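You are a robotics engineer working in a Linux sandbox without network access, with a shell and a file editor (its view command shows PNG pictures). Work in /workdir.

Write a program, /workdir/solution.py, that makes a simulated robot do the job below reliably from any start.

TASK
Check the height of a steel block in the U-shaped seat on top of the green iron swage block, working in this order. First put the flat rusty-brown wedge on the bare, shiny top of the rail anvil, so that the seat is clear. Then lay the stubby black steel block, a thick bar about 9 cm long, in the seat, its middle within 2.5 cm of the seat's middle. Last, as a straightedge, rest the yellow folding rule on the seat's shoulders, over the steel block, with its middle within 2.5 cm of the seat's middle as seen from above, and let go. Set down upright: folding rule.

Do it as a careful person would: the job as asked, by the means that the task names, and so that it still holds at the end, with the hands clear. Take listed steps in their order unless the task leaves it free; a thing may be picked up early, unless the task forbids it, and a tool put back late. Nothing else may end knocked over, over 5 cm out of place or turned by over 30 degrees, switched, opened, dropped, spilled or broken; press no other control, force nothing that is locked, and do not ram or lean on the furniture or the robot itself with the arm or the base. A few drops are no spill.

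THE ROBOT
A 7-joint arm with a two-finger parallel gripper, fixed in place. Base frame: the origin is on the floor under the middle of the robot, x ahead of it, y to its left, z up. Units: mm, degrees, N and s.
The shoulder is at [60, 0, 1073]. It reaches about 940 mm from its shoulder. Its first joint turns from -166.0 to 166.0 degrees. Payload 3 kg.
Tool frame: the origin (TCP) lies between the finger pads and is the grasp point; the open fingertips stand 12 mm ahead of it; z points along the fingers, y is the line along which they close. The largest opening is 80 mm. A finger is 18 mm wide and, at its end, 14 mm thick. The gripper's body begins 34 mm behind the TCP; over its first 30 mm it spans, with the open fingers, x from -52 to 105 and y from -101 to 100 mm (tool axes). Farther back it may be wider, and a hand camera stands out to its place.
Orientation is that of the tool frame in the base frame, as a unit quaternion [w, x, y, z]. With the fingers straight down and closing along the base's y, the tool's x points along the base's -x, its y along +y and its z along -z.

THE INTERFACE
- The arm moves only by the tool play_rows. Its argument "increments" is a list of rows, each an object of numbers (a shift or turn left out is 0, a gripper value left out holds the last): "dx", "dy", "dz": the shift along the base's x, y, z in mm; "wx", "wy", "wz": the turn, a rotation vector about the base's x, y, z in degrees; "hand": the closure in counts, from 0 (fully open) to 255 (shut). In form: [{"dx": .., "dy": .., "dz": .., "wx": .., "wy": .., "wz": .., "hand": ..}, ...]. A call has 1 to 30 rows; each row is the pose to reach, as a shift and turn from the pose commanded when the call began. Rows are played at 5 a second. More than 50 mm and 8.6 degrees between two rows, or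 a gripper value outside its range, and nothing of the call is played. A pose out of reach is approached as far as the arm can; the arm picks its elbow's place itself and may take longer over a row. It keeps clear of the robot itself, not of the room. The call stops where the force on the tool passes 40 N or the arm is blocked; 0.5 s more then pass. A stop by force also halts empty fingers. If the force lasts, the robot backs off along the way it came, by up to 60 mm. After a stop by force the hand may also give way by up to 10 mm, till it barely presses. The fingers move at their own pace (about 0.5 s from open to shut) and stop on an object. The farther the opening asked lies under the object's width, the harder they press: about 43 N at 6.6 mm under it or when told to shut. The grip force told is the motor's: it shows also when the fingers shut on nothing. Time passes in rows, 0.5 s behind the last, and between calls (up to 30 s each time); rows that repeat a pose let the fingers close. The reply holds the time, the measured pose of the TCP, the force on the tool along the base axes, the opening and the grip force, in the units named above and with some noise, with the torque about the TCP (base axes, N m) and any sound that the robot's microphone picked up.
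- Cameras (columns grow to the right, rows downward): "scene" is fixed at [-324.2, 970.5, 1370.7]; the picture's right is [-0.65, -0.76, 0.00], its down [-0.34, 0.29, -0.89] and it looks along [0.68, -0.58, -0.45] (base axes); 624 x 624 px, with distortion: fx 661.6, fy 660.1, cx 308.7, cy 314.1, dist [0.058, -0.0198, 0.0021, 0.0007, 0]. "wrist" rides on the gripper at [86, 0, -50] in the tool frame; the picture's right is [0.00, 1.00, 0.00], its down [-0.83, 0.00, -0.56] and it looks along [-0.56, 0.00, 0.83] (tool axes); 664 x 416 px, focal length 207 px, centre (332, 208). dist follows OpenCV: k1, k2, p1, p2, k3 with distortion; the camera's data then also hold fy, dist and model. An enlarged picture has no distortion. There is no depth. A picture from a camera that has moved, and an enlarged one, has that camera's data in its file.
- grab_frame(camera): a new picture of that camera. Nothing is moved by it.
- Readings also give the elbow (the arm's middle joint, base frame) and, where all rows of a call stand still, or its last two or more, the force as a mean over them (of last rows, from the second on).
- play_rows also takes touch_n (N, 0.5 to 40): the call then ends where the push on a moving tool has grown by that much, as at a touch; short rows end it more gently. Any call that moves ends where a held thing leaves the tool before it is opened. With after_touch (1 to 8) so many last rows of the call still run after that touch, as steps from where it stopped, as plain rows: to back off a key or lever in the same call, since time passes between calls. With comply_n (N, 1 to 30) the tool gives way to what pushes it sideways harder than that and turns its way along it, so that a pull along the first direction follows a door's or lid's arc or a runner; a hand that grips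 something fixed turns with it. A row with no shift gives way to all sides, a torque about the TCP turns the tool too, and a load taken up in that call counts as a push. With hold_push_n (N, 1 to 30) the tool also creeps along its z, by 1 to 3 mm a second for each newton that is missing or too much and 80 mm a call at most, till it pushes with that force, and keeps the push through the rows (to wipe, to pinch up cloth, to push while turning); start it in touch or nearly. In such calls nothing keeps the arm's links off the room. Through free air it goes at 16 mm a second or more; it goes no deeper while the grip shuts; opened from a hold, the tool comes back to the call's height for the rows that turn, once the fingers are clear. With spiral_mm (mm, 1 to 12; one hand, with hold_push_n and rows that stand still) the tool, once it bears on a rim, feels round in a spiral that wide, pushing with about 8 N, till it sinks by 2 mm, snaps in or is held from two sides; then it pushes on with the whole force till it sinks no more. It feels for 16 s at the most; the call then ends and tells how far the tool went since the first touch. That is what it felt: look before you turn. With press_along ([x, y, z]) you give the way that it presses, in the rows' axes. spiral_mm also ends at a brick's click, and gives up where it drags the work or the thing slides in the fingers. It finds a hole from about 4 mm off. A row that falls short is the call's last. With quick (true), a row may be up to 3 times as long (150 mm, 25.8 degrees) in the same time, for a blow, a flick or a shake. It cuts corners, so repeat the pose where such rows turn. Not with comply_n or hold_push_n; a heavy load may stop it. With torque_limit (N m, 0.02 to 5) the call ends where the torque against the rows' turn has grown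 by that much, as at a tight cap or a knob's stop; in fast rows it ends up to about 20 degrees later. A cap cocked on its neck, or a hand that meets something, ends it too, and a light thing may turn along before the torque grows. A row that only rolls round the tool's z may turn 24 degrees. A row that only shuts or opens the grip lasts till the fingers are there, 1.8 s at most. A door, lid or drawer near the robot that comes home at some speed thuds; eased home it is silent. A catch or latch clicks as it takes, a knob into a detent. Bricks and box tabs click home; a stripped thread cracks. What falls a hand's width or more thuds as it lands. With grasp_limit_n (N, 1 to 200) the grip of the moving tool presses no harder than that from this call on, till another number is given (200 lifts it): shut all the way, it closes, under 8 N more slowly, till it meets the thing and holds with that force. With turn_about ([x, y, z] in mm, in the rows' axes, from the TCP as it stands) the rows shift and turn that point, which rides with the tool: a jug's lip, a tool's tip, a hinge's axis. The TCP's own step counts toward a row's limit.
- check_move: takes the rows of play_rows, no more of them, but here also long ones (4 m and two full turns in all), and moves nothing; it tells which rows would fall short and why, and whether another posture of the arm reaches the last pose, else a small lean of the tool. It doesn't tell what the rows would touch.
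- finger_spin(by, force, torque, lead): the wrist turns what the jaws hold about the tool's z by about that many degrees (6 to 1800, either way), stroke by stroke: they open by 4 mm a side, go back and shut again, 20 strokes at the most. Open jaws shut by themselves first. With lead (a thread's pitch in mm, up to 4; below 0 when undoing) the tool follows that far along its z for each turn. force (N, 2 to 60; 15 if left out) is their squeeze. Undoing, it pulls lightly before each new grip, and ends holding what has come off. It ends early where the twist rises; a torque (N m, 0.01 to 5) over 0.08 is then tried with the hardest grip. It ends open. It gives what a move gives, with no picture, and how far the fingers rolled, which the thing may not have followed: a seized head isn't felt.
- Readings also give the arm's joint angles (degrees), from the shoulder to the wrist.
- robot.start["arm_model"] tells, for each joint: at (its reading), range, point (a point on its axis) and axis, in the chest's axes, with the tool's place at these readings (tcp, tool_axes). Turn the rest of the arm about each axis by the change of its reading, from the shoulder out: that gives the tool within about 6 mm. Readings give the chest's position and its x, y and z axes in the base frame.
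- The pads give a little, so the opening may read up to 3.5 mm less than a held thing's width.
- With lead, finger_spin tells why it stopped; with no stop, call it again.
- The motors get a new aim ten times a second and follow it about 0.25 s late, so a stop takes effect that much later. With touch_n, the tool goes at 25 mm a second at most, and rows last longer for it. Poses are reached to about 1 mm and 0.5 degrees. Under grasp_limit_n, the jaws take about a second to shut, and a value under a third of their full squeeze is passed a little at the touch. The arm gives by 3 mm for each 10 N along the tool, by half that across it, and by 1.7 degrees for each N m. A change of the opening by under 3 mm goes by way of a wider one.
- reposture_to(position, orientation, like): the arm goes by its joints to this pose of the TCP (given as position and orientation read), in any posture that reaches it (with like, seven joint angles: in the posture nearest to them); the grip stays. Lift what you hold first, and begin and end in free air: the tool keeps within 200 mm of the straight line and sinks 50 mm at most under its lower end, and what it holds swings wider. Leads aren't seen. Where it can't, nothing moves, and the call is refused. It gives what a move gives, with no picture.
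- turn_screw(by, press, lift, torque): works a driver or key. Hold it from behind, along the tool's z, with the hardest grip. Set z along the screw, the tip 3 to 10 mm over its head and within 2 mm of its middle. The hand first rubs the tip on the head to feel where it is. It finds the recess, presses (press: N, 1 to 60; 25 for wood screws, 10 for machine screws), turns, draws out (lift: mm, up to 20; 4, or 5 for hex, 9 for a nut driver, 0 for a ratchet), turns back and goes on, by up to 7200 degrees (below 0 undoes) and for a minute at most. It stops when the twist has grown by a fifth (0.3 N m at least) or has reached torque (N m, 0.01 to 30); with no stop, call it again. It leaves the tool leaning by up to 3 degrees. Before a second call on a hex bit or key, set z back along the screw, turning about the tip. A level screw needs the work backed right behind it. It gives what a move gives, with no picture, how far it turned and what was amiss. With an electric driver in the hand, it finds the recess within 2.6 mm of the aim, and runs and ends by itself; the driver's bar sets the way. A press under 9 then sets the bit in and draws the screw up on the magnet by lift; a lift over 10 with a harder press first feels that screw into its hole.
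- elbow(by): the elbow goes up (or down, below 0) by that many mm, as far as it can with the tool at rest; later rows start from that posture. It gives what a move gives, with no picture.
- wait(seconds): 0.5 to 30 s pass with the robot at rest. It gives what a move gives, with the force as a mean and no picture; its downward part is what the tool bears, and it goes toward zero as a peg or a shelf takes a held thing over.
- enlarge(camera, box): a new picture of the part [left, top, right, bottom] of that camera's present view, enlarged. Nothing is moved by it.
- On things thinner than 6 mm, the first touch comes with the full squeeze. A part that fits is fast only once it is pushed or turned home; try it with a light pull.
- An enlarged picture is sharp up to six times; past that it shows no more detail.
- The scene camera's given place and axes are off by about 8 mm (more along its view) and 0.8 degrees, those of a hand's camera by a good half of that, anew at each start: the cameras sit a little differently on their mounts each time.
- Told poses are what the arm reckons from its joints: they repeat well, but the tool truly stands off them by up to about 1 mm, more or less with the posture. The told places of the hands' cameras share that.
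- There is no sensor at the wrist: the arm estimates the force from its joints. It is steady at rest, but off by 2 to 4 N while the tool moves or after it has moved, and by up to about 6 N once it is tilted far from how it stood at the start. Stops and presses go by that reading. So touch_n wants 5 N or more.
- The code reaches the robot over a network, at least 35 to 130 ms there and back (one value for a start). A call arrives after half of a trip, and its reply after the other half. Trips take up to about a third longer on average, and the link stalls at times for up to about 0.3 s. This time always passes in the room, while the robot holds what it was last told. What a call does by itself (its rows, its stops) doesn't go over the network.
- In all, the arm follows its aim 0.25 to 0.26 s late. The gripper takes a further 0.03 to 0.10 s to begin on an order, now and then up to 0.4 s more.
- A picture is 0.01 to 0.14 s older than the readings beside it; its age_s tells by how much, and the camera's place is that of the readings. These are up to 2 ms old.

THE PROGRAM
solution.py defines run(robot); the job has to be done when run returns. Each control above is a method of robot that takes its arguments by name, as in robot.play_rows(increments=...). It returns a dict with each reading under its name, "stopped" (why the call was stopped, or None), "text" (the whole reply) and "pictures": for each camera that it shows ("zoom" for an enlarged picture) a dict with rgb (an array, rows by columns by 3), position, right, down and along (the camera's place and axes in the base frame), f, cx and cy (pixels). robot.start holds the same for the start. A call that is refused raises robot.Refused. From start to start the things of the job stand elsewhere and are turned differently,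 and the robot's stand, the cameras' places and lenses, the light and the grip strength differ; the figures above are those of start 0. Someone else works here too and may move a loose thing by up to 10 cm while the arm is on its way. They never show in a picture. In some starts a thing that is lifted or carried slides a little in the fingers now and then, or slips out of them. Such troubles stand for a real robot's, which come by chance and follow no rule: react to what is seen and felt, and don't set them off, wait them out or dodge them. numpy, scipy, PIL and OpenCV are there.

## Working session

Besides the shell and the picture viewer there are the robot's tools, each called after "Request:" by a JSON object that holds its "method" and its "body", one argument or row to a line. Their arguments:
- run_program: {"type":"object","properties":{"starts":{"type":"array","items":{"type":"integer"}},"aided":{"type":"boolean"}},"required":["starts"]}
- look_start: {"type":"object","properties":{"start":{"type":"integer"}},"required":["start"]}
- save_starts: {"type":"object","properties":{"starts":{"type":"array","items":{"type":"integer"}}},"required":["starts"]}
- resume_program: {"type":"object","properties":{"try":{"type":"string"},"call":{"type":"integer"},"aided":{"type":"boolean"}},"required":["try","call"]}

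Start 0 reads:
time_s: 0.0
position: [422.8, 246.6, 1243.1]
orientation: [0.0, 0.0, 1.0, 0.0]
force: [0.0, 0.0, 0.0]
moment: [0.0, 0.0, 0.0]
grip_width: 80.1
grip_force: 0.0
joint angles: [30.9, -21.4, 2.7, 115.8, 1.0, 85.6, 33.3]
elbow: [24.9, -16.1, 1397.1]
chest position: [-0.0, -0.1, 1073.1]
chest axes: [[1.0, 0.0, 0.0], [0.0, 1.0, 0.0], [0.0, 0.0, 1.0]]
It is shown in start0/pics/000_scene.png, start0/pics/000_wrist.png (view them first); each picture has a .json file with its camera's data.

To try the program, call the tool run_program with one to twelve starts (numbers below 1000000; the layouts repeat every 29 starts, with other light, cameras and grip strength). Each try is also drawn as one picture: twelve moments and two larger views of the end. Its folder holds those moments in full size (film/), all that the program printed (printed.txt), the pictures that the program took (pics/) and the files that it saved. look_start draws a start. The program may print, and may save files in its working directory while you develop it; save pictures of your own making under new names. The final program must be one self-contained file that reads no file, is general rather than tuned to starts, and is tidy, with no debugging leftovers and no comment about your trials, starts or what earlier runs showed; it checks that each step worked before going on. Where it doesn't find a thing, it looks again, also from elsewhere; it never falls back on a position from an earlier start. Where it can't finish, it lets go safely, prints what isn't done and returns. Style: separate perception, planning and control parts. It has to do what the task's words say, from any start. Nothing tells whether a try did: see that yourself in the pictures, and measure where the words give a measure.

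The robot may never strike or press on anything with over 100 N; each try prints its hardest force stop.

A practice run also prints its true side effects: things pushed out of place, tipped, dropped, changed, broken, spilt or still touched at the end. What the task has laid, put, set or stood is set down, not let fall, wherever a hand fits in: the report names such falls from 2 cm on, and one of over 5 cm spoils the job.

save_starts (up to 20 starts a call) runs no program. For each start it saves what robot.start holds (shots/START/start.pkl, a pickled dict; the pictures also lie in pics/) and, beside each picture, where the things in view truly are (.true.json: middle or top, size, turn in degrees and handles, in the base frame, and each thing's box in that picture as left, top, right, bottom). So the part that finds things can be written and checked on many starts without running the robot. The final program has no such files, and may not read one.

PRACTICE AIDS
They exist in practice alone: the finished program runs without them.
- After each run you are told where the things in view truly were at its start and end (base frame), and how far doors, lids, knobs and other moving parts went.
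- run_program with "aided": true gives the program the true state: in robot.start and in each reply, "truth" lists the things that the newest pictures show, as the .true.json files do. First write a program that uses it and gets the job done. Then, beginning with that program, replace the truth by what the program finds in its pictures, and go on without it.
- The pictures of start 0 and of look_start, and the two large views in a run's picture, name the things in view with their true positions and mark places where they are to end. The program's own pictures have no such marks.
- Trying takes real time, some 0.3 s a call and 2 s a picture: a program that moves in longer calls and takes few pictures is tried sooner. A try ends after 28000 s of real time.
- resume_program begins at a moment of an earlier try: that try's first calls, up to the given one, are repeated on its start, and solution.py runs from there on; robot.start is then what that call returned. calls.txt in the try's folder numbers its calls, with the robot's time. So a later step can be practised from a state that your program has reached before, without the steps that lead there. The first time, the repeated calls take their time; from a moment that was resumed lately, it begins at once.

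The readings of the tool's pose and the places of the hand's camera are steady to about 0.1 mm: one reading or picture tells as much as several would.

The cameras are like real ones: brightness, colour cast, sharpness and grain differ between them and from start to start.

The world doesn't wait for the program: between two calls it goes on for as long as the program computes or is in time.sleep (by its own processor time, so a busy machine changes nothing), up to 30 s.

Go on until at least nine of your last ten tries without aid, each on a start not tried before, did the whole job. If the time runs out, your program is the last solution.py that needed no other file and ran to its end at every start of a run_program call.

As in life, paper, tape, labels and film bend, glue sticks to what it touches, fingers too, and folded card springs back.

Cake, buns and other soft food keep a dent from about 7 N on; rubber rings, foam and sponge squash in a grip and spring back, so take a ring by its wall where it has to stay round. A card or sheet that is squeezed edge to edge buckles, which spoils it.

```bash
cd /workdir; ls -laR . | head -50; cat start0/pics/*.json; nproc; free -g; python3 -V; pip list 2>/dev/null
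```

```text
.:
total 16
drwxr-xr-x  4 agent agent 4096 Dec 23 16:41 .
drwxr-xr-x 22 root  root  4096 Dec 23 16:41 ..
drwxr-xr-x  2 agent agent 4096 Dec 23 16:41 pics
drwxr-xr-x  3 agent agent 4096 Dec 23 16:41 start0

./pics:
total 8
drwxr-xr-x 2 agent agent 4096 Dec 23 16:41 .
drwxr-xr-x 4 agent agent 4096 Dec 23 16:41 ..

./start0:
total 12
drwxr-xr-x 3 agent agent 4096 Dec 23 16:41 .
drwxr-xr-x 4 agent agent 4096 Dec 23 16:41 ..
drwxr-xr-x 2 agent agent 4096 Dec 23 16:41 pics

./start0/pics:
total 956
drwxr-xr-x 2 agent agent   4096 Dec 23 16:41 .
drwxr-xr-x 3 agent agent   4096 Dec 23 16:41 ..
-rw-r--r-- 1 agent agent    275 Jan  1  1970 000_scene.json
-rw-r--r-- 1 agent agent 593876 Jan  1  1970 000_scene.png
-rw-r--r-- 1 agent agent    194 Jan  1  1970 000_wrist.json
-rw-r--r-- 1 agent agent 364863 Jan  1  1970 000_wrist.png
{"position": [-324.2, 970.5, 1370.7], "right": [-0.6526, -0.7577, 0.0], "down": [-0.3416, 0.2942, -0.8926], "along": [0.6763, -0.5825, -0.4509], "f": 661.6, "cx": 308.7, "cy": 314.1, "fy": 660.1, "dist": [0.058, -0.0198, 0.0021, 0.0007, 0], "model": "radial", "age_s": 0.134}{"position": [336.8, 246.4, 1294.0], "right": [-0.0017, 1.0, -0.0004], "down": [0.8279, 0.0016, 0.5608], "along": [0.5608, 0.0007, -0.8279], "f": 207.3, "cx": 332.0, "cy": 208.0, "age_s": 0.113}2
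               total        used        free      shared  buff/cache   available
Mem:               3           0           3           0           0           3
Swap:              0           0           0
Python 3.13.15
```

View /workdir/start0/pics/000_scene.png

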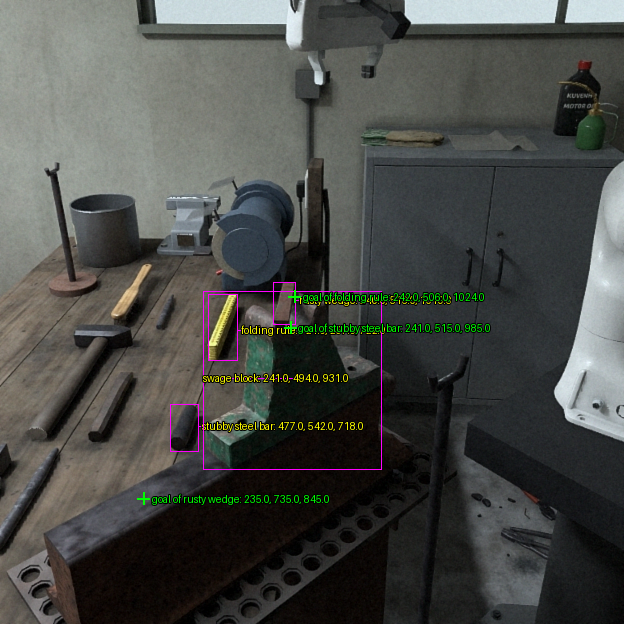

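View /workdir/start0/pics/000_wrist.png

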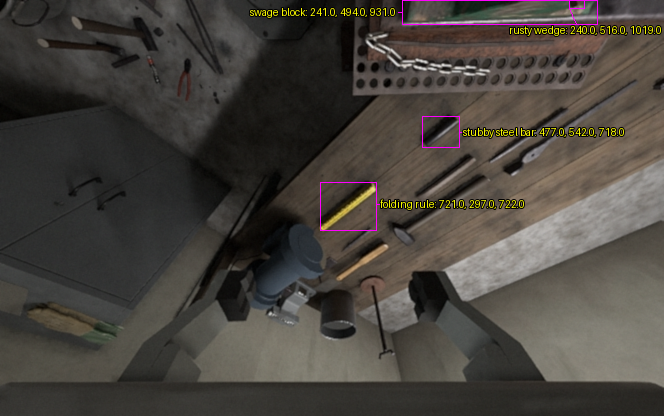

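Request:
{"method": "save_starts", "body": {
  "starts": [0,1,2,3,4,5,6,7,8,9,10,11,12,13,14,15,16,17,18,19]
}}

```text
shots/0: start.pkl, pics/000_scene.true.json, pics/000_wrist.true.json
shots/1: start.pkl, pics/000_scene.true.json, pics/000_wrist.true.json
shots/2: start.pkl, pics/000_scene.true.json, pics/000_wrist.true.json
shots/3: start.pkl, pics/000_scene.true.json, pics/000_wrist.true.json
shots/4: start.pkl, pics/000_scene.true.json, pics/000_wrist.true.json
shots/5: start.pkl, pics/000_scene.true.json, pics/000_wrist.true.json
shots/6: start.pkl, pics/000_scene.true.json, pics/000_wrist.true.json
shots/7: start.pkl, pics/000_scene.true.json, pics/000_wrist.true.json
shots/8: start.pkl, pics/000_scene.true.json, pics/000_wrist.true.json
shots/9: start.pkl, pics/000_scene.true.json, pics/000_wrist.true.json
shots/10: start.pkl, pics/000_scene.true.json, pics/000_wrist.true.json
shots/11: start.pkl, pics/000_scene.true.json, pics/000_wrist.true.json
shots/12: start.pkl, pics/000_scene.true.json, pics/000_wrist.true.json
shots/13: start.pkl, pics/000_scene.true.json, pics/000_wrist.true.json
shots/14: start.pkl, pics/000_scene.true.json, pics/000_wrist.true.json
shots/15: start.pkl, pics/000_scene.true.json, pics/000_wrist.true.json
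shots/16: start.pkl, pics/000_scene.true.json, pics/000_wrist.true.json
shots/17: start.pkl, pics/000_scene.true.json, pics/000_wrist.true.json
shots/18: start.pkl, pics/000_scene.true.json, pics/000_wrist.true.json
shots/19: start.pkl, pics/000_scene.true.json, pics/000_wrist.true.json
```

```bash
cd /workdir; ls -R shots | head -40; python3 -c "
import numpy, scipy, cv2, PIL
print(numpy.__version__, scipy.__version__, cv2.__version__, PIL.__version__)"; python3 -c "import matplotlib; print(matplotlib.__version__)"; python3 -c "import sklearn"; python3 -c "import torch"
```

```text
shots:
0
1
10
11
12
13
14
15
16
17
18
19
2
3
4
5
6
7
8
9

shots/0:
pics
start.pkl

shots/0/pics:
000_scene.json
000_scene.png
000_scene.true.json
000_wrist.json
000_wrist.png
000_wrist.true.json

shots/1:
pics
start.pkl

shots/1/pics:
000_scene.json
2.3.5 1.16.1 4.12.0 12.3.0Traceback (most recent call last):
  File "<string>", line 1, in <module>
    import matplotlib; print(matplotlib.__version__)
    ^^^^^^^^^^^^^^^^^
ModuleNotFoundError: No module named 'matplotlib'
Traceback (most recent call last):
  File "<string>", line 1, in <module>
    import sklearn
ModuleNotFoundError: No module named 'sklearn'
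Traceback (most recent call last):
  File "<string>", line 1, in <module>
    import torch
ModuleNotFoundError: No module named 'torch'
```

```bash
cd /workdir; cat shots/0/pics/*.true.json; python3 -c "
import pickle
s=pickle.load(open('shots/0/start.pkl','rb'))
for k,v in s.items():
    if k=='pictures':
        for c,p in v.items(): print(c,{a:(b if a!='rgb' else b.shape) for a,b in p.items()})
    else: print(k,repr(v))
"
python3 - <<'E'
import json,pickle
for i in range(20):
    s=pickle.load(open(f'/workdir/shots/{i}/start.pkl','rb'))
    print(i,s['position'],s['orientation'],s['pictures']['scene']['position'],s['chest_position'] if 'chest_position' in s else '')
    t=json.load(open(f'/workdir/shots/{i}/pics/000_scene.true.json'))
    print('   ',t)
E
```

```text
{"time_s": 0.0, "things": [{"name": "rusty wedge", "centre": [240.0, 516.0, 1019.0], "size": [101.0, 18.0, 8.0], "yaw": 135.0, "tilt": 2, "foot_top_z": [1014.0, 1024.0], "box": [273, 282, 295, 324]}, {"name": "anvil face", "top": [235.0, 735.0, 845.0], "size": [170.0, 56.0], "yaw": 92.0}, {"name": "stubby steel bar", "centre": [477.0, 542.0, 718.0], "size": [92.0, 26.0, 26.0], "yaw": 135.0, "tilt": 0, "foot_top_z": [705.0, 731.0], "box": [170, 404, 198, 451]}, {"name": "swage groove", "top": [241.0, 515.0, 985.0], "size": [36.0, 52.0], "yaw": 92.0}, {"name": "folding rule", "centre": [721.0, 297.0, 722.0], "size": [235.0, 17.0, 34.0], "yaw": 135.0, "tilt": 0, "foot_top_z": [705.0, 739.0], "box": [208, 294, 237, 360]}, {"name": "swage block", "centre": [241.0, 494.0, 931.0], "size": [268.0, 53.0, 171.0], "yaw": 92.0, "tilt": 0, "foot_top_z": [845.0, 1016.0], "box": [203, 291, 381, 469]}]}{"time_s": 0.0, "things": [{"name": "rusty wedge", "centre": [240.0, 516.0, 1019.0], "size": [101.0, 18.0, 8.0], "yaw":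 135.0, "tilt": 2, "foot_top_z": [1014.0, 1024.0], "box": [569, 0, 584, 8]}, {"name": "anvil face", "top": [235.0, 735.0, 845.0], "size": [170.0, 56.0], "yaw": 92.0}, {"name": "stubby steel bar", "centre": [477.0, 542.0, 718.0], "size": [92.0, 26.0, 26.0], "yaw": 135.0, "tilt": 0, "foot_top_z": [705.0, 731.0], "box": [422, 116, 459, 147]}, {"name": "swage groove", "top": [241.0, 515.0, 985.0], "size": [36.0, 52.0], "yaw": 92.0}, {"name": "folding rule", "centre": [721.0, 297.0, 722.0], "size": [235.0, 17.0, 34.0], "yaw": 135.0, "tilt": 0, "foot_top_z": [705.0, 739.0], "box": [320, 182, 376, 230]}, {"name": "swage block", "centre": [241.0, 494.0, 931.0], "size": [268.0, 53.0, 171.0], "yaw": 92.0, "tilt": 0, "foot_top_z": [845.0, 1016.0], "box": [402, 0, 597, 24]}]}stopped None
text 'time_s: 0.0\nposition: [422.8, 246.6, 1243.1]\norientation: [0.0, 0.0, 1.0, 0.0]\nforce: [0.0, 0.0, 0.0]\nmoment: [0.0, 0.0, 0.0]\ngrip_width: 80.1\ngrip_force: 0.0\njoint angles: [30.9, -21.4, 2.7, 115.8, 1.0, 85.6, 33.3]\nelbow: [24.9, -16.1, 1397.1]\nchest position: [-0.0, -0.1, 1073.1]\nchest axes: [[1.0, 0.0, 0.0], [0.0, 1.0, 0.0], [0.0, 0.0, 1.0]]'
time_s 0.0
position [422.8, 246.6, 1243.1]
orientation [0.0, 0.0, 1.0, 0.0]
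force [0.0, 0.0, 0.0]
moment [0.0, 0.0, 0.0]
grip_width 80.1
grip_force 0.0
joint angles [30.9, -21.4, 2.7, 115.8, 1.0, 85.6, 33.3]
elbow [24.9, -16.1, 1397.1]
chest position [-0.0, -0.1, 1073.1]
chest axes [[1.0, 0.0, 0.0], [0.0, 1.0, 0.0], [0.0, 0.0, 1.0]]
scene {'position': array([-324.2,  970.5, 1370.7]), 'right': array([-0.6526, -0.7577,  0.    ]), 'down': array([-0.3416,  0.2942, -0.8926]), 'along': array([ 0.6763, -0.5825, -0.4509]), 'f': 661.6, 'cx': 308.7, 'cy': 314.1, 'fy': 660.1, 'dist': array([ 0.058 , -0.0198,  0.0021,  0.0007,  0.    ]), 'model': 'radial', 'age_s': 0.134, 'rgb': (624, 624, 3)}
wrist {'position': array([ 336.8,  246.4, 1294. ]), 'right': array([-1.7e-03,  1.0e+00, -4.0e-04]), 'down': array([0.8279, 0.0016, 0.5608]), 'along': array([ 5.608e-01,  7.000e-04, -8.279e-01]), 'f': 207.3, 'cx': 332.0, 'cy': 208.0, 'age_s': 0.113, 'rgb': (416, 664, 3)}
arm_model {'at': [30.86, -21.4, 2.68, 115.79, 1.0, 85.62, 33.28], 'range': [[-164.0, 164.0], [-99.0, 99.0], [-164.0, 164.0], [6.0, 174.0], [-164.0, 164.0], [-33.0, 179.0], [-209.0, 119.0]], 'point': [[60.0, 0.0, 0.0], [60.0, 0.0, 0.0], [-39.0, -59.2, 294.2], [24.9, -16.5, 324.3], [349.5, 198.3, 377.0], [349.5, 198.3, 377.0], [423.0, 246.6, 270.0]], 'axis': [[0.0, 0.0, 1.0], [-0.513, 0.8584, 0.0], [-0.3132, -0.1872, 0.931], [-0.5498, 0.8351, -0.0171], [0.8335, 0.5472, -0.0768], [-0.5488, 0.836, 0.0003], [-0.0006, 0.0, -1.0]], 'slides': [False, False, False, False, False, False, False], 'tcp': [422.9, 246.6, 170.0], 'tool_axes': [[-1.0, -0.0001, 0.0006], [-0.0001, 1.0, 0.0], [-0.0006, 0.0, -1.0]]}
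0 [422.8, 246.6, 1243.1] [0.0, 0.0, 1.0, 0.0] [-324.2  970.5 1370.7] 
    {'time_s': 0.0, 'things': [{'name': 'rusty wedge', 'centre': [240.0, 516.0, 1019.0], 'size': [101.0, 18.0, 8.0], 'yaw': 135.0, 'tilt': 2, 'foot_top_z': [1014.0, 1024.0], 'box': [273, 282, 295, 324]}, {'name': 'anvil face', 'top': [235.0, 735.0, 845.0], 'size': [170.0, 56.0], 'yaw': 92.0}, {'name': 'stubby steel bar', 'centre': [477.0, 542.0, 718.0], 'size': [92.0, 26.0, 26.0], 'yaw': 135.0, 'tilt': 0, 'foot_top_z': [705.0, 731.0], 'box': [170, 404, 198, 451]}, {'name': 'swage groove', 'top': [241.0, 515.0, 985.0], 'size': [36.0, 52.0], 'yaw': 92.0}, {'name': 'folding rule', 'centre': [721.0, 297.0, 722.0], 'size': [235.0, 17.0, 34.0], 'yaw': 135.0, 'tilt': 0, 'foot_top_z': [705.0, 739.0], 'box': [208, 294, 237, 360]}, {'name': 'swage block', 'centre': [241.0, 494.0, 931.0], 'size': [268.0, 53.0, 171.0], 'yaw': 92.0, 'tilt': 0, 'foot_top_z': [845.0, 1016.0], 'box': [203, 291, 381, 469]}]}
1 [400.1, 92.0, 1183.6] [0.0, 0.0, 1.0, 0.0] [1572.1  593.5 1516.9] 
    {'time_s': 0.0, 'things': [{'name': 'rusty wedge', 'centre': [240.0, 516.0, 1019.0], 'size': [101.0, 18.0, 8.0], 'yaw': 135.0, 'tilt': 2, 'foot_top_z': [1014.0, 1024.0], 'box': [354, 204, 405, 222]}, {'name': 'anvil face', 'top': [235.0, 735.0, 845.0], 'size': [170.0, 56.0], 'yaw': 92.0}, {'name': 'stubby steel bar', 'centre': [477.0, 542.0, 718.0], 'size': [92.0, 26.0, 26.0], 'yaw': 135.0, 'tilt': 0, 'foot_top_z': [705.0, 731.0], 'box': [355, 417, 406, 452]}, {'name': 'swage groove', 'top': [241.0, 515.0, 985.0], 'size': [36.0, 52.0], 'yaw': 92.0}, {'name': 'folding rule', 'centre': [721.0, 297.0, 722.0], 'size': [235.0, 17.0, 34.0], 'yaw': 135.0, 'tilt': 0, 'foot_top_z': [705.0, 739.0], 'box': [115, 477, 267, 571]}, {'name': 'swage block', 'centre':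 [241.0, 494.0, 931.0], 'size': [268.0, 53.0, 171.0], 'yaw': 92.0, 'tilt': 0, 'foot_top_z': [845.0, 1016.0], 'box': [291, 210, 441, 310]}]}
2 [464.3, 36.2, 1239.2] [0.0, 0.0, 1.0, 0.0] [1423.6  476.9 1247.4] 
    {'time_s': 0.0, 'things': [{'name': 'rusty wedge', 'centre': [382.0, 374.0, 1019.0], 'size': [101.0, 18.0, 8.0], 'yaw': 135.0, 'tilt': 2, 'foot_top_z': [1014.0, 1024.0], 'box': [374, 230, 426, 241]}, {'name': 'anvil face', 'top': [376.0, 594.0, 845.0], 'size': [170.0, 56.0], 'yaw': 92.0}, {'name': 'stubby steel bar', 'centre': [618.0, 400.0, 718.0], 'size': [92.0, 26.0, 26.0], 'yaw': 135.0, 'tilt': 0, 'foot_top_z': [705.0, 731.0], 'box': [358, 440, 415, 474]}, {'name': 'swage groove', 'top': [382.0, 374.0, 985.0], 'size': [36.0, 52.0], 'yaw': 92.0}, {'name': 'folding rule', 'centre': [863.0, 156.0, 722.0], 'size': [235.0, 17.0, 34.0], 'yaw': 135.0, 'tilt': 0, 'foot_top_z': [705.0, 739.0], 'box': [68, 488, 255, 580]}, {'name': 'swage block', 'centre': [383.0, 353.0, 931.0], 'size': [268.0, 53.0, 171.0], 'yaw': 92.0, 'tilt': 0, 'foot_top_z': [845.0, 1016.0], 'box': [309, 234, 459, 338]}]}
3 [363.9, -222.1, 1209.9] [0.002, 0.001, 1.0, 0.0] [   64.1 -1725.7  1391.9] 
    {'time_s': 0.0, 'things': [{'name': 'rusty wedge', 'centre': [410.0, -346.0, 1019.0], 'size': [101.0, 18.0, 8.0], 'yaw': 45.0, 'tilt': 2, 'foot_top_z': [1014.0, 1024.0], 'box': [274, 206, 310, 223]}, {'name': 'anvil face', 'top': [629.0, -341.0, 845.0], 'size': [170.0, 56.0], 'yaw': 2.0}, {'name': 'stubby steel bar', 'centre': [436.0, -583.0, 718.0], 'size': [92.0, 26.0, 26.0], 'yaw': 45.0, 'tilt': 0, 'foot_top_z': [705.0, 731.0], 'box': [322, 395, 358, 430]}, {'name': 'swage groove', 'top': [409.0, -347.0, 985.0], 'size': [36.0, 52.0], 'yaw': 2.0}, {'name': 'folding rule', 'centre': [191.0, -827.0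, 722.0], 'size': [235.0, 17.0, 34.0], 'yaw': 45.0, 'tilt': 0, 'foot_top_z': [705.0, 739.0], 'box': [165, 465, 274, 580]}, {'name': 'swage block', 'centre': [388.0, -347.0, 931.0], 'size': [268.0, 53.0, 171.0], 'yaw': 2.0, 'tilt': 0, 'foot_top_z': [845.0, 1016.0], 'box': [212, 210, 353, 313]}]}
4 [227.9, 402.9, 1219.0] [0.0, 0.0, 1.0, 0.0] [ 314.1 1257.7 1204. ] 
    {'time_s': 0.0, 'things': [{'name': 'rusty wedge', 'centre': [311.0, 445.0, 1019.0], 'size': [101.0, 18.0, 8.0], 'yaw': 135.0, 'tilt': 2, 'foot_top_z': [1014.0, 1024.0], 'box': [356, 301, 426, 322]}, {'name': 'anvil face', 'top': [306.0, 665.0, 845.0], 'size': [170.0, 56.0], 'yaw': 92.0}, {'name': 'stubby steel bar', 'centre': [547.0, 471.0, 718.0], 'size': [92.0, 26.0, 26.0], 'yaw': 135.0, 'tilt': 0, 'foot_top_z': [705.0, 731.0], 'box': [175, 514, 226, 565]}, {'name': 'swage groove', 'top': [311.0, 445.0, 985.0], 'size': [36.0, 52.0], 'yaw': 92.0}, {'name': 'folding rule', 'centre': [792.0, 226.0, 722.0], 'size': [235.0, 17.0, 34.0], 'yaw': 135.0, 'tilt': 0, 'foot_top_z': [705.0, 739.0], 'box': [66, 419, 130, 486]}, {'name': 'swage block', 'centre': [312.0, 424.0, 931.0], 'size': [268.0, 53.0, 171.0], 'yaw': 92.0, 'tilt': 0, 'foot_top_z': [845.0, 1016.0], 'box': [364, 309, 415, 489]}]}
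5 [410.3, 146.0, 1208.1] [0.0, 0.0, 1.0, 0.001] [ -15.3 1174.8 1181.8] 
    {'time_s': 0.0, 'things': [{'name': 'rusty wedge', 'centre': [346.0, 480.0, 1019.0], 'size': [101.0, 18.0, 8.0], 'yaw': 135.0, 'tilt': 2, 'foot_top_z': [1014.0, 1024.0], 'box': [281, 304, 321, 326]}, {'name': 'anvil face', 'top': [341.0, 700.0, 845.0], 'size': [170.0, 56.0], 'yaw': 92.0}, {'name': 'stubby steel bar', 'centre': [583.0, 506.0, 718.0], 'size': [92.0, 26.0, 26.0], 'yaw': 135.0, 'tilt': 0, 'foot_top_z': [705.0, 731.0], 'box': [131, 493, 154, 542]}, {'name': 'swage groove', 'top': [347.0, 480.0, 985.0], 'size': [36.0, 52.0], 'yaw': 92.0}, {'name': 'folding rule', 'centre': [827.0, 262.0, 722.0], 'size': [235.0, 17.0, 34.0], 'yaw': 135.0, 'tilt': 0, 'foot_top_z': [705.0, 739.0], 'box': [119, 398, 137, 459]}, {'name': 'swage block', 'centre': [347.0, 459.0, 931.0], 'size': [268.0, 53.0, 171.0], 'yaw': 92.0, 'tilt': 0, 'foot_top_z': [845.0, 1016.0], 'box': [233, 313, 365, 496]}]}
6 [49.1, 521.9, 1216.3] [0.0, 0.0, 1.0, 0.0] [1292.5  443.5 1311.8] 
    {'time_s': 0.0, 'things': [{'name': 'rusty wedge', 'centre': [240.0, 516.0, 1019.0], 'size': [101.0, 18.0, 8.0], 'yaw': 135.0, 'tilt': 2, 'foot_top_z': [1014.0, 1024.0], 'box': [335, 211, 376, 225]}, {'name': 'anvil face', 'top': [235.0, 735.0, 845.0], 'size': [170.0, 56.0], 'yaw': 92.0}, {'name': 'stubby steel bar', 'centre': [477.0, 542.0, 718.0], 'size': [92.0, 26.0, 26.0], 'yaw': 135.0, 'tilt': 0, 'foot_top_z': [705.0, 731.0], 'box': [351, 396, 394, 430]}, {'name': 'swage groove', 'top': [241.0, 515.0, 985.0], 'size': [36.0, 52.0], 'yaw': 92.0}, {'name': 'folding rule', 'centre': [721.0, 297.0, 722.0], 'size': [235.0, 17.0, 34.0], 'yaw': 135.0, 'tilt': 0, 'foot_top_z': [705.0, 739.0], 'box': [134, 462, 280, 576]}, {'name': 'swage block',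 'centre': [241.0, 494.0, 931.0], 'size': [268.0, 53.0, 171.0], 'yaw': 92.0, 'tilt': 0, 'foot_top_z': [845.0, 1016.0], 'box': [278, 215, 410, 303]}]}
7 [251.4, 460.0, 1198.5] [-0.001, 0.0, 1.0, -0.001] [1430.3  256.2 1181.6] 
    {'time_s': 0.0, 'things': [{'name': 'rusty wedge', 'centre': [346.0, 480.0, 1019.0], 'size': [101.0, 18.0, 8.0], 'yaw': 135.0, 'tilt': 2, 'foot_top_z': [1014.0, 1024.0], 'box': [310, 213, 346, 223]}, {'name': 'anvil face', 'top': [341.0, 700.0, 845.0], 'size': [170.0, 56.0], 'yaw': 92.0}, {'name': 'stubby steel bar', 'centre': [583.0, 506.0, 718.0], 'size': [92.0, 26.0, 26.0], 'yaw': 135.0, 'tilt': 0, 'foot_top_z': [705.0, 731.0], 'box': [349, 392, 386, 426]}, {'name': 'swage groove', 'top': [347.0, 480.0, 985.0], 'size': [36.0, 52.0], 'yaw': 92.0}, {'name': 'folding rule', 'centre': [827.0, 262.0, 722.0], 'size': [235.0, 17.0, 34.0], 'yaw': 135.0, 'tilt': 0, 'foot_top_z': [705.0, 739.0], 'box': [150, 457, 290, 586]}, {'name': 'swage block', 'centre': [347.0, 459.0, 931.0], 'size': [268.0, 53.0, 171.0], 'yaw': 92.0, 'tilt': 0, 'foot_top_z': [845.0, 1016.0], 'box': [250, 216, 385, 309]}]}
8 [537.7, 155.0, 1245.5] [0.0, 0.001, 1.0, 0.0] [1452.8  336.4 1234.7] 
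    {'time_s': 0.0, 'things': [{'name': 'rusty wedge', 'centre': [382.0, 374.0, 1019.0], 'size': [101.0, 18.0, 8.0], 'yaw': 135.0, 'tilt': 2, 'foot_top_z': [1014.0, 1024.0], 'box': [347, 217, 390, 228]}, {'name': 'anvil face', 'top': [376.0, 594.0, 845.0], 'size': [170.0, 56.0], 'yaw': 92.0}, {'name': 'stubby steel bar', 'centre': [618.0, 400.0, 718.0], 'size': [92.0, 26.0, 26.0], 'yaw': 135.0, 'tilt': 0, 'foot_top_z': [705.0, 731.0], 'box': [359, 410, 407, 445]}, {'name': 'swage groove', 'top': [382.0, 374.0, 985.0], 'size': [36.0, 52.0], 'yaw': 92.0}, {'name': 'folding rule', 'centre': [863.0, 156.0, 722.0], 'size': [235.0, 17.0, 34.0], 'yaw': 135.0, 'tilt': 0, 'foot_top_z': [705.0, 739.0], 'box': [112, 470, 278, 583]}, {'name': 'swage block', 'centre': [383.0, 353.0, 931.0], 'size': [268.0, 53.0, 171.0], 'yaw': 92.0, 'tilt': 0, 'foot_top_z': [845.0, 1016.0], 'box': [287, 221, 427, 313]}]}
9 [237.7, -461.3, 1173.6] [0.0, 0.0, 1.0, 0.0] [1135.2  125.1 1356.7] 
    {'time_s': 0.0, 'things': [{'name': 'rusty wedge', 'centre': [480.0, -205.0, 1019.0], 'size': [101.0, 18.0, 8.0], 'yaw': 45.0, 'tilt': 2, 'foot_top_z': [1014.0, 1024.0], 'box': [289, 280, 328, 318]}, {'name': 'anvil face', 'top': [700.0, -200.0, 845.0], 'size': [170.0, 56.0], 'yaw': 2.0}, {'name': 'stubby steel bar', 'centre': [506.0, -441.0, 718.0], 'size': [92.0, 26.0, 26.0], 'yaw': 45.0, 'tilt': 0, 'foot_top_z': [705.0, 731.0], 'box': [154, 428, 177, 478]}, {'name': 'swage groove', 'top': [480.0, -205.0, 985.0], 'size': [36.0, 52.0], 'yaw': 2.0}, {'name': 'folding rule', 'centre': [261.0, -686.0, 722.0], 'size': [235.0, 17.0, 34.0], 'yaw': 45.0, 'tilt': 0, 'foot_top_z': [705.0, 739.0], 'box': [133, 314, 155, 384]}, {'name': 'swage block', 'centre': [459.0, -206.0, 931.0], 'size': [268.0, 53.0, 171.0], 'yaw':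 2.0, 'tilt': 0, 'foot_top_z': [845.0, 1016.0], 'box': [248, 289, 366, 469]}]}
10 [243.8, -356.9, 1256.4] [0.0, 0.001, 1.0, 0.001] [1235.   -94.3 1331.5] 
    {'time_s': 0.0, 'things': [{'name': 'rusty wedge', 'centre': [480.0, -205.0, 1019.0], 'size': [101.0, 18.0, 8.0], 'yaw': 45.0, 'tilt': 2, 'foot_top_z': [1014.0, 1024.0], 'box': [344, 276, 404, 309]}, {'name': 'anvil face', 'top': [700.0, -199.0, 845.0], 'size': [170.0, 56.0], 'yaw': 2.0}, {'name': 'stubby steel bar', 'centre': [506.0, -441.0, 718.0], 'size': [92.0, 26.0, 26.0], 'yaw': 45.0, 'tilt': 0, 'foot_top_z': [705.0, 731.0], 'box': [181, 452, 220, 502]}, {'name': 'swage groove', 'top': [480.0, -205.0, 985.0], 'size': [36.0, 52.0], 'yaw': 2.0}, {'name': 'folding rule', 'centre': [262.0, -686.0, 722.0], 'size': [235.0, 17.0, 34.0], 'yaw': 45.0, 'tilt': 0, 'foot_top_z': [705.0, 739.0], 'box': [107, 341, 154, 411]}, {'name': 'swage block', 'centre': [459.0, -206.0, 931.0], 'size': [268.0, 53.0, 171.0], 'yaw': 2.0, 'tilt': 0, 'foot_top_z': [845.0, 1016.0], 'box': [332, 285, 399, 465]}]}
11 [354.1, 131.7, 1181.6] [0.0, 0.001, 1.0, 0.0] [1187.3 -719.7 1240.3] 
    {'time_s': 0.0, 'things': [{'name': 'rusty wedge', 'centre': [485.0, 95.0, 1019.0], 'size': [101.0, 18.0, 8.0], 'yaw': 90.0, 'tilt': 2, 'foot_top_z': [1014.0, 1024.0], 'box': [341, 225, 382, 237]}, {'name': 'anvil face', 'top': [636.0, 254.0, 845.0], 'size': [170.0, 56.0], 'yaw': 47.0}, {'name': 'stubby steel bar', 'centre': [670.0, -54.0, 718.0], 'size': [92.0, 26.0, 26.0], 'yaw': 90.0, 'tilt': 0, 'foot_top_z': [705.0, 731.0], 'box': [360, 411, 403, 446]}, {'name': 'swage groove', 'top': [485.0, 94.0, 985.0], 'size': [36.0, 52.0], 'yaw': 47.0}, {'name': 'folding rule', 'centre': [670.0, -400.0, 722.0], 'size': [235.0, 17.0, 34.0], 'yaw': 90.0, 'tilt': 0,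 'foot_top_z': [705.0, 739.0], 'box': [130, 474, 286, 590]}, {'name': 'swage block', 'centre': [470.0, 79.0, 931.0], 'size': [268.0, 53.0, 171.0], 'yaw': 47.0, 'tilt': 0, 'foot_top_z': [845.0, 1016.0], 'box': [283, 229, 418, 318]}]}
12 [418.6, 245.4, 1244.5] [0.0, 0.0, 1.0, 0.0] [1649.9 -578.3 1443.1] 
    {'time_s': 0.0, 'things': [{'name': 'rusty wedge', 'centre': [485.0, 45.0, 1019.0], 'size': [101.0, 18.0, 8.0], 'yaw': 90.0, 'tilt': 2, 'foot_top_z': [1014.0, 1024.0], 'box': [378, 233, 438, 246]}, {'name': 'anvil face', 'top': [636.0, 204.0, 845.0], 'size': [170.0, 56.0], 'yaw': 47.0}, {'name': 'stubby steel bar', 'centre': [670.0, -104.0, 718.0], 'size': [92.0, 26.0, 26.0], 'yaw': 90.0, 'tilt': 0, 'foot_top_z': [705.0, 731.0], 'box': [338, 456, 399, 486]}, {'name': 'swage groove', 'top': [485.0, 44.0, 985.0], 'size': [36.0, 52.0], 'yaw': 47.0}, {'name': 'folding rule', 'centre': [670.0, -450.0, 722.0], 'size': [235.0, 17.0, 34.0], 'yaw': 90.0, 'tilt': 0, 'foot_top_z': [705.0, 739.0], 'box': [52, 489, 225, 555]}, {'name': 'swage block', 'centre': [470.0, 29.0, 931.0], 'size': [268.0, 53.0, 171.0], 'yaw': 47.0, 'tilt': 0, 'foot_top_z': [845.0, 1016.0], 'box': [314, 235, 473, 351]}]}
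13 [463.5, 58.4, 1275.0] [0.001, 0.001, 1.0, 0.0] [1388.6  288.  1228.2] 
    {'time_s': 0.0, 'things': [{'name': 'rusty wedge', 'centre': [311.0, 445.0, 1019.0], 'size': [101.0, 18.0, 8.0], 'yaw': 135.0, 'tilt': 2, 'foot_top_z': [1014.0, 1024.0], 'box': [350, 216, 389, 228]}, {'name': 'anvil face', 'top': [306.0, 665.0, 845.0], 'size': [170.0, 56.0], 'yaw': 92.0}, {'name': 'stubby steel bar', 'centre': [547.0, 471.0, 718.0], 'size': [92.0, 26.0, 26.0], 'yaw': 135.0, 'tilt': 0, 'foot_top_z': [705.0, 731.0], 'box': [381, 400, 422, 435]}, {'name': 'swage groove', 'top': [311.0, 445.0, 985.0], 'size': [36.0, 52.0], 'yaw': 92.0}, {'name': 'folding rule', 'centre': [792.0, 226.0, 722.0], 'size': [235.0, 17.0, 34.0], 'yaw': 135.0, 'tilt': 0, 'foot_top_z': [705.0, 739.0], 'box': [173, 466, 316, 588]}, {'name': 'swage block', 'centre': [312.0, 424.0, 931.0], 'size': [268.0, 53.0, 171.0], 'yaw': 92.0, 'tilt': 0, 'foot_top_z': [845.0, 1016.0], 'box': [292, 220, 427, 313]}]}
14 [333.5, -219.9, 1216.3] [0.001, 0.0, 1.0, -0.001] [1449.2 -402.6 1163.9] 
    {'time_s': 0.0, 'things': [{'name': 'rusty wedge', 'centre': [585.0, 195.0, 1019.0], 'size': [101.0, 18.0, 8.0], 'yaw': 90.0, 'tilt': 2, 'foot_top_z': [1014.0, 1024.0], 'box': [386, 254, 438, 262]}, {'name': 'anvil face', 'top': [736.0, 354.0, 845.0], 'size': [170.0, 56.0], 'yaw': 47.0}, {'name': 'stubby steel bar', 'centre': [770.0, 46.0, 718.0], 'size': [92.0, 26.0, 26.0], 'yaw': 90.0, 'tilt': 0, 'foot_top_z': [705.0, 731.0], 'box': [361, 456, 420, 487]}, {'name': 'swage groove', 'top': [584.0, 195.0, 985.0], 'size': [36.0, 52.0], 'yaw': 47.0}, {'name': 'folding rule', 'centre': [770.0, -300.0, 722.0], 'size': [235.0, 17.0, 34.0], 'yaw': 90.0, 'tilt': 0, 'foot_top_z': [705.0, 739.0], 'box': [60, 489, 250, 563]}, {'name': 'swage block',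 'centre': [570.0, 179.0, 931.0], 'size': [268.0, 53.0, 171.0], 'yaw': 47.0, 'tilt': 0, 'foot_top_z': [845.0, 1016.0], 'box': [325, 258, 472, 360]}]}
15 [470.7, 23.2, 1173.4] [-0.001, -0.001, 1.0, 0.0] [1401.6  618.9 1246.2] 
    {'time_s': 0.0, 'things': [{'name': 'rusty wedge', 'centre': [382.0, 445.0, 1019.0], 'size': [101.0, 18.0, 8.0], 'yaw': 135.0, 'tilt': 2, 'foot_top_z': [1014.0, 1024.0], 'box': [387, 231, 442, 242]}, {'name': 'anvil face', 'top': [376.0, 665.0, 845.0], 'size': [170.0, 56.0], 'yaw': 92.0}, {'name': 'stubby steel bar', 'centre': [618.0, 471.0, 718.0], 'size': [92.0, 26.0, 26.0], 'yaw': 135.0, 'tilt': 0, 'foot_top_z': [705.0, 731.0], 'box': [364, 443, 423, 475]}, {'name': 'swage groove', 'top': [382.0, 445.0, 985.0], 'size': [36.0, 52.0], 'yaw': 92.0}, {'name': 'folding rule', 'centre': [863.0, 226.0, 722.0], 'size': [235.0, 17.0, 34.0], 'yaw': 135.0, 'tilt': 0, 'foot_top_z': [705.0, 739.0], 'box': [72, 484, 256, 566]}, {'name': 'swage block', 'centre': [383.0, 424.0, 931.0], 'size': [268.0, 53.0, 171.0], 'yaw': 92.0, 'tilt': 0, 'foot_top_z': [845.0, 1016.0], 'box': [325, 235, 476, 340]}]}
16 [540.8, -116.1, 1228.3] [0.0, 0.001, 1.0, 0.001] [ -96.7 -907.5 1231.6] 
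    {'time_s': 0.0, 'things': [{'name': 'rusty wedge', 'centre': [485.0, 45.0, 1019.0], 'size': [101.0, 18.0, 8.0], 'yaw': 90.0, 'tilt': 2, 'foot_top_z': [1014.0, 1024.0], 'box': [207, 269, 249, 282]}, {'name': 'anvil face', 'top': [636.0, 204.0, 845.0], 'size': [170.0, 56.0], 'yaw': 47.0}, {'name': 'stubby steel bar', 'centre': [670.0, -104.0, 718.0], 'size': [92.0, 26.0, 26.0], 'yaw': 90.0, 'tilt': 0, 'foot_top_z': [705.0, 731.0], 'box': [349, 426, 394, 457]}, {'name': 'swage groove', 'top': [485.0, 44.0, 985.0], 'size': [36.0, 52.0], 'yaw': 47.0}, {'name': 'folding rule', 'centre': [670.0, -450.0, 722.0], 'size': [235.0, 17.0, 34.0], 'yaw': 90.0, 'tilt': 0, 'foot_top_z': [705.0, 739.0], 'box': [475, 478, 628, 578]}, {'name': 'swage block', 'centre': [470.0, 29.0, 931.0], 'size': [268.0, 53.0, 171.0], 'yaw': 47.0, 'tilt': 0, 'foot_top_z': [845.0, 1016.0], 'box': [194, 272, 258, 409]}]}
17 [296.5, 337.4, 1271.8] [0.003, 0.002, 1.0, 0.001] [1211.4  886.9 1140.3] 
    {'time_s': 0.0, 'things': [{'name': 'rusty wedge', 'centre': [311.0, 445.0, 1019.0], 'size': [101.0, 18.0, 8.0], 'yaw': 135.0, 'tilt': 2, 'foot_top_z': [1014.0, 1024.0], 'box': [401, 281, 455, 286]}, {'name': 'anvil face', 'top': [306.0, 665.0, 845.0], 'size': [170.0, 56.0], 'yaw': 92.0}, {'name': 'stubby steel bar', 'centre': [547.0, 471.0, 718.0], 'size': [92.0, 26.0, 26.0], 'yaw': 135.0, 'tilt': 0, 'foot_top_z': [705.0, 731.0], 'box': [344, 470, 402, 492]}, {'name': 'swage groove', 'top': [311.0, 445.0, 985.0], 'size': [36.0, 52.0], 'yaw': 92.0}, {'name': 'folding rule', 'centre': [792.0, 226.0, 722.0], 'size': [235.0, 17.0, 34.0], 'yaw': 135.0, 'tilt': 0, 'foot_top_z': [705.0, 739.0], 'box': [74, 475, 232, 512]}, {'name': 'swage block', 'centre': [312.0, 424.0, 931.0], 'size': [268.0, 53.0, 171.0], 'yaw':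 92.0, 'tilt': 0, 'foot_top_z': [845.0, 1016.0], 'box': [352, 285, 489, 384]}]}
18 [333.3, 192.0, 1182.4] [0.0, -0.001, 1.0, 0.0] [1662.6  697.6 1528.5] 
    {'time_s': 0.0, 'things': [{'name': 'rusty wedge', 'centre': [382.0, 445.0, 1019.0], 'size': [101.0, 18.0, 8.0], 'yaw': 135.0, 'tilt': 2, 'foot_top_z': [1014.0, 1024.0], 'box': [380, 229, 437, 245]}, {'name': 'anvil face', 'top': [376.0, 665.0, 845.0], 'size': [170.0, 56.0], 'yaw': 92.0}, {'name': 'stubby steel bar', 'centre': [618.0, 471.0, 718.0], 'size': [92.0, 26.0, 26.0], 'yaw': 135.0, 'tilt': 0, 'foot_top_z': [705.0, 731.0], 'box': [354, 454, 412, 487]}, {'name': 'swage groove', 'top': [382.0, 445.0, 985.0], 'size': [36.0, 52.0], 'yaw': 92.0}, {'name': 'folding rule', 'centre': [863.0, 226.0, 722.0], 'size': [235.0, 17.0, 34.0], 'yaw': 135.0, 'tilt': 0, 'foot_top_z': [705.0, 739.0], 'box': [82, 500, 249, 579]}, {'name': 'swage block', 'centre': [383.0, 424.0, 931.0], 'size': [268.0, 53.0, 171.0], 'yaw': 92.0, 'tilt': 0, 'foot_top_z': [845.0, 1016.0], 'box': [314, 232, 473, 345]}, {'name': 'chain link', 'centre': [419.0, 267.0, 752.0], 'moves': 'turns', 'axis': [0.99, 0.15, 0.0], 'pivot': [416.0, 286.0, 755.0], 'now': 2.0, 'shut_open': [0.0, 80.0], 'box': [288, 365, 313, 373]}]}
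19 [368.0, 344.4, 1219.3] [0.001, 0.0, 1.0, 0.0] [1472.9  280.5 1159.4] 
    {'time_s': 0.0, 'things': [{'name': 'rusty wedge', 'centre': [382.0, 445.0, 1019.0], 'size': [101.0, 18.0, 8.0], 'yaw': 135.0, 'tilt': 2, 'foot_top_z': [1014.0, 1024.0], 'box': [328, 219, 367, 227]}, {'name': 'anvil face', 'top': [376.0, 665.0, 845.0], 'size': [170.0, 56.0], 'yaw': 92.0}, {'name': 'stubby steel bar', 'centre': [618.0, 471.0, 718.0], 'size': [92.0, 26.0, 26.0], 'yaw': 135.0, 'tilt': 0, 'foot_top_z': [705.0, 731.0], 'box': [360, 406, 403, 441]}, {'name': 'swage groove', 'top': [382.0, 445.0, 985.0], 'size': [36.0, 52.0], 'yaw': 92.0}, {'name': 'folding rule', 'centre': [863.0, 226.0, 722.0], 'size': [235.0, 17.0, 34.0], 'yaw': 135.0, 'tilt': 0, 'foot_top_z': [705.0, 739.0], 'box': [129, 468, 290, 596]}, {'name': 'swage block', 'centre': [383.0, 424.0, 931.0], 'size': [268.0, 53.0, 171.0], 'yaw': 92.0, 'tilt': 0, 'foot_top_z': [845.0, 1016.0], 'box': [266, 222, 407, 317]}]}
```

```bash
cd /workdir; mkdir -p v; python3 - <<'E'
import cv2,numpy as np
for k in range(4):
    ims=[]
    for i in range(k*6,min(k*6+6,20)):
        im=cv2.imread(f'shots/{i}/pics/000_scene.png')
        cv2.putText(im,str(i),(10,30),0,1,(0,255,255),2)
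        ims.append(im)
    while len(ims)<6: ims.append(np.zeros_like(ims[0]))
    print([i.shape for i in ims])
    H=max(i.shape[0] for i in ims);W=max(i.shape[1] for i in ims)
    ims=[cv2.copyMakeBorder(i,0,H-i.shape[0],0,W-i.shape[1],0) for i in ims]
    cv2.imwrite(f'v/sc{k}.png',np.vstack([np.hstack(ims[:3]),np.hstack(ims[3:])]))
E
```

```text
[(624, 624, 3), (624, 624, 3), (624, 624, 3), (624, 624, 3), (624, 624, 3), (624, 624, 3)]
[(624, 624, 3), (624, 624, 3), (624, 624, 3), (624, 624, 3), (624, 624, 3), (624, 624, 3)]
[(624, 624, 3), (624, 624, 3), (624, 624, 3), (624, 624, 3), (624, 624, 3), (624, 624, 3)]
[(624, 624, 3), (624, 624, 3), (624, 624, 3), (624, 624, 3), (624, 624, 3), (624, 624, 3)]
```

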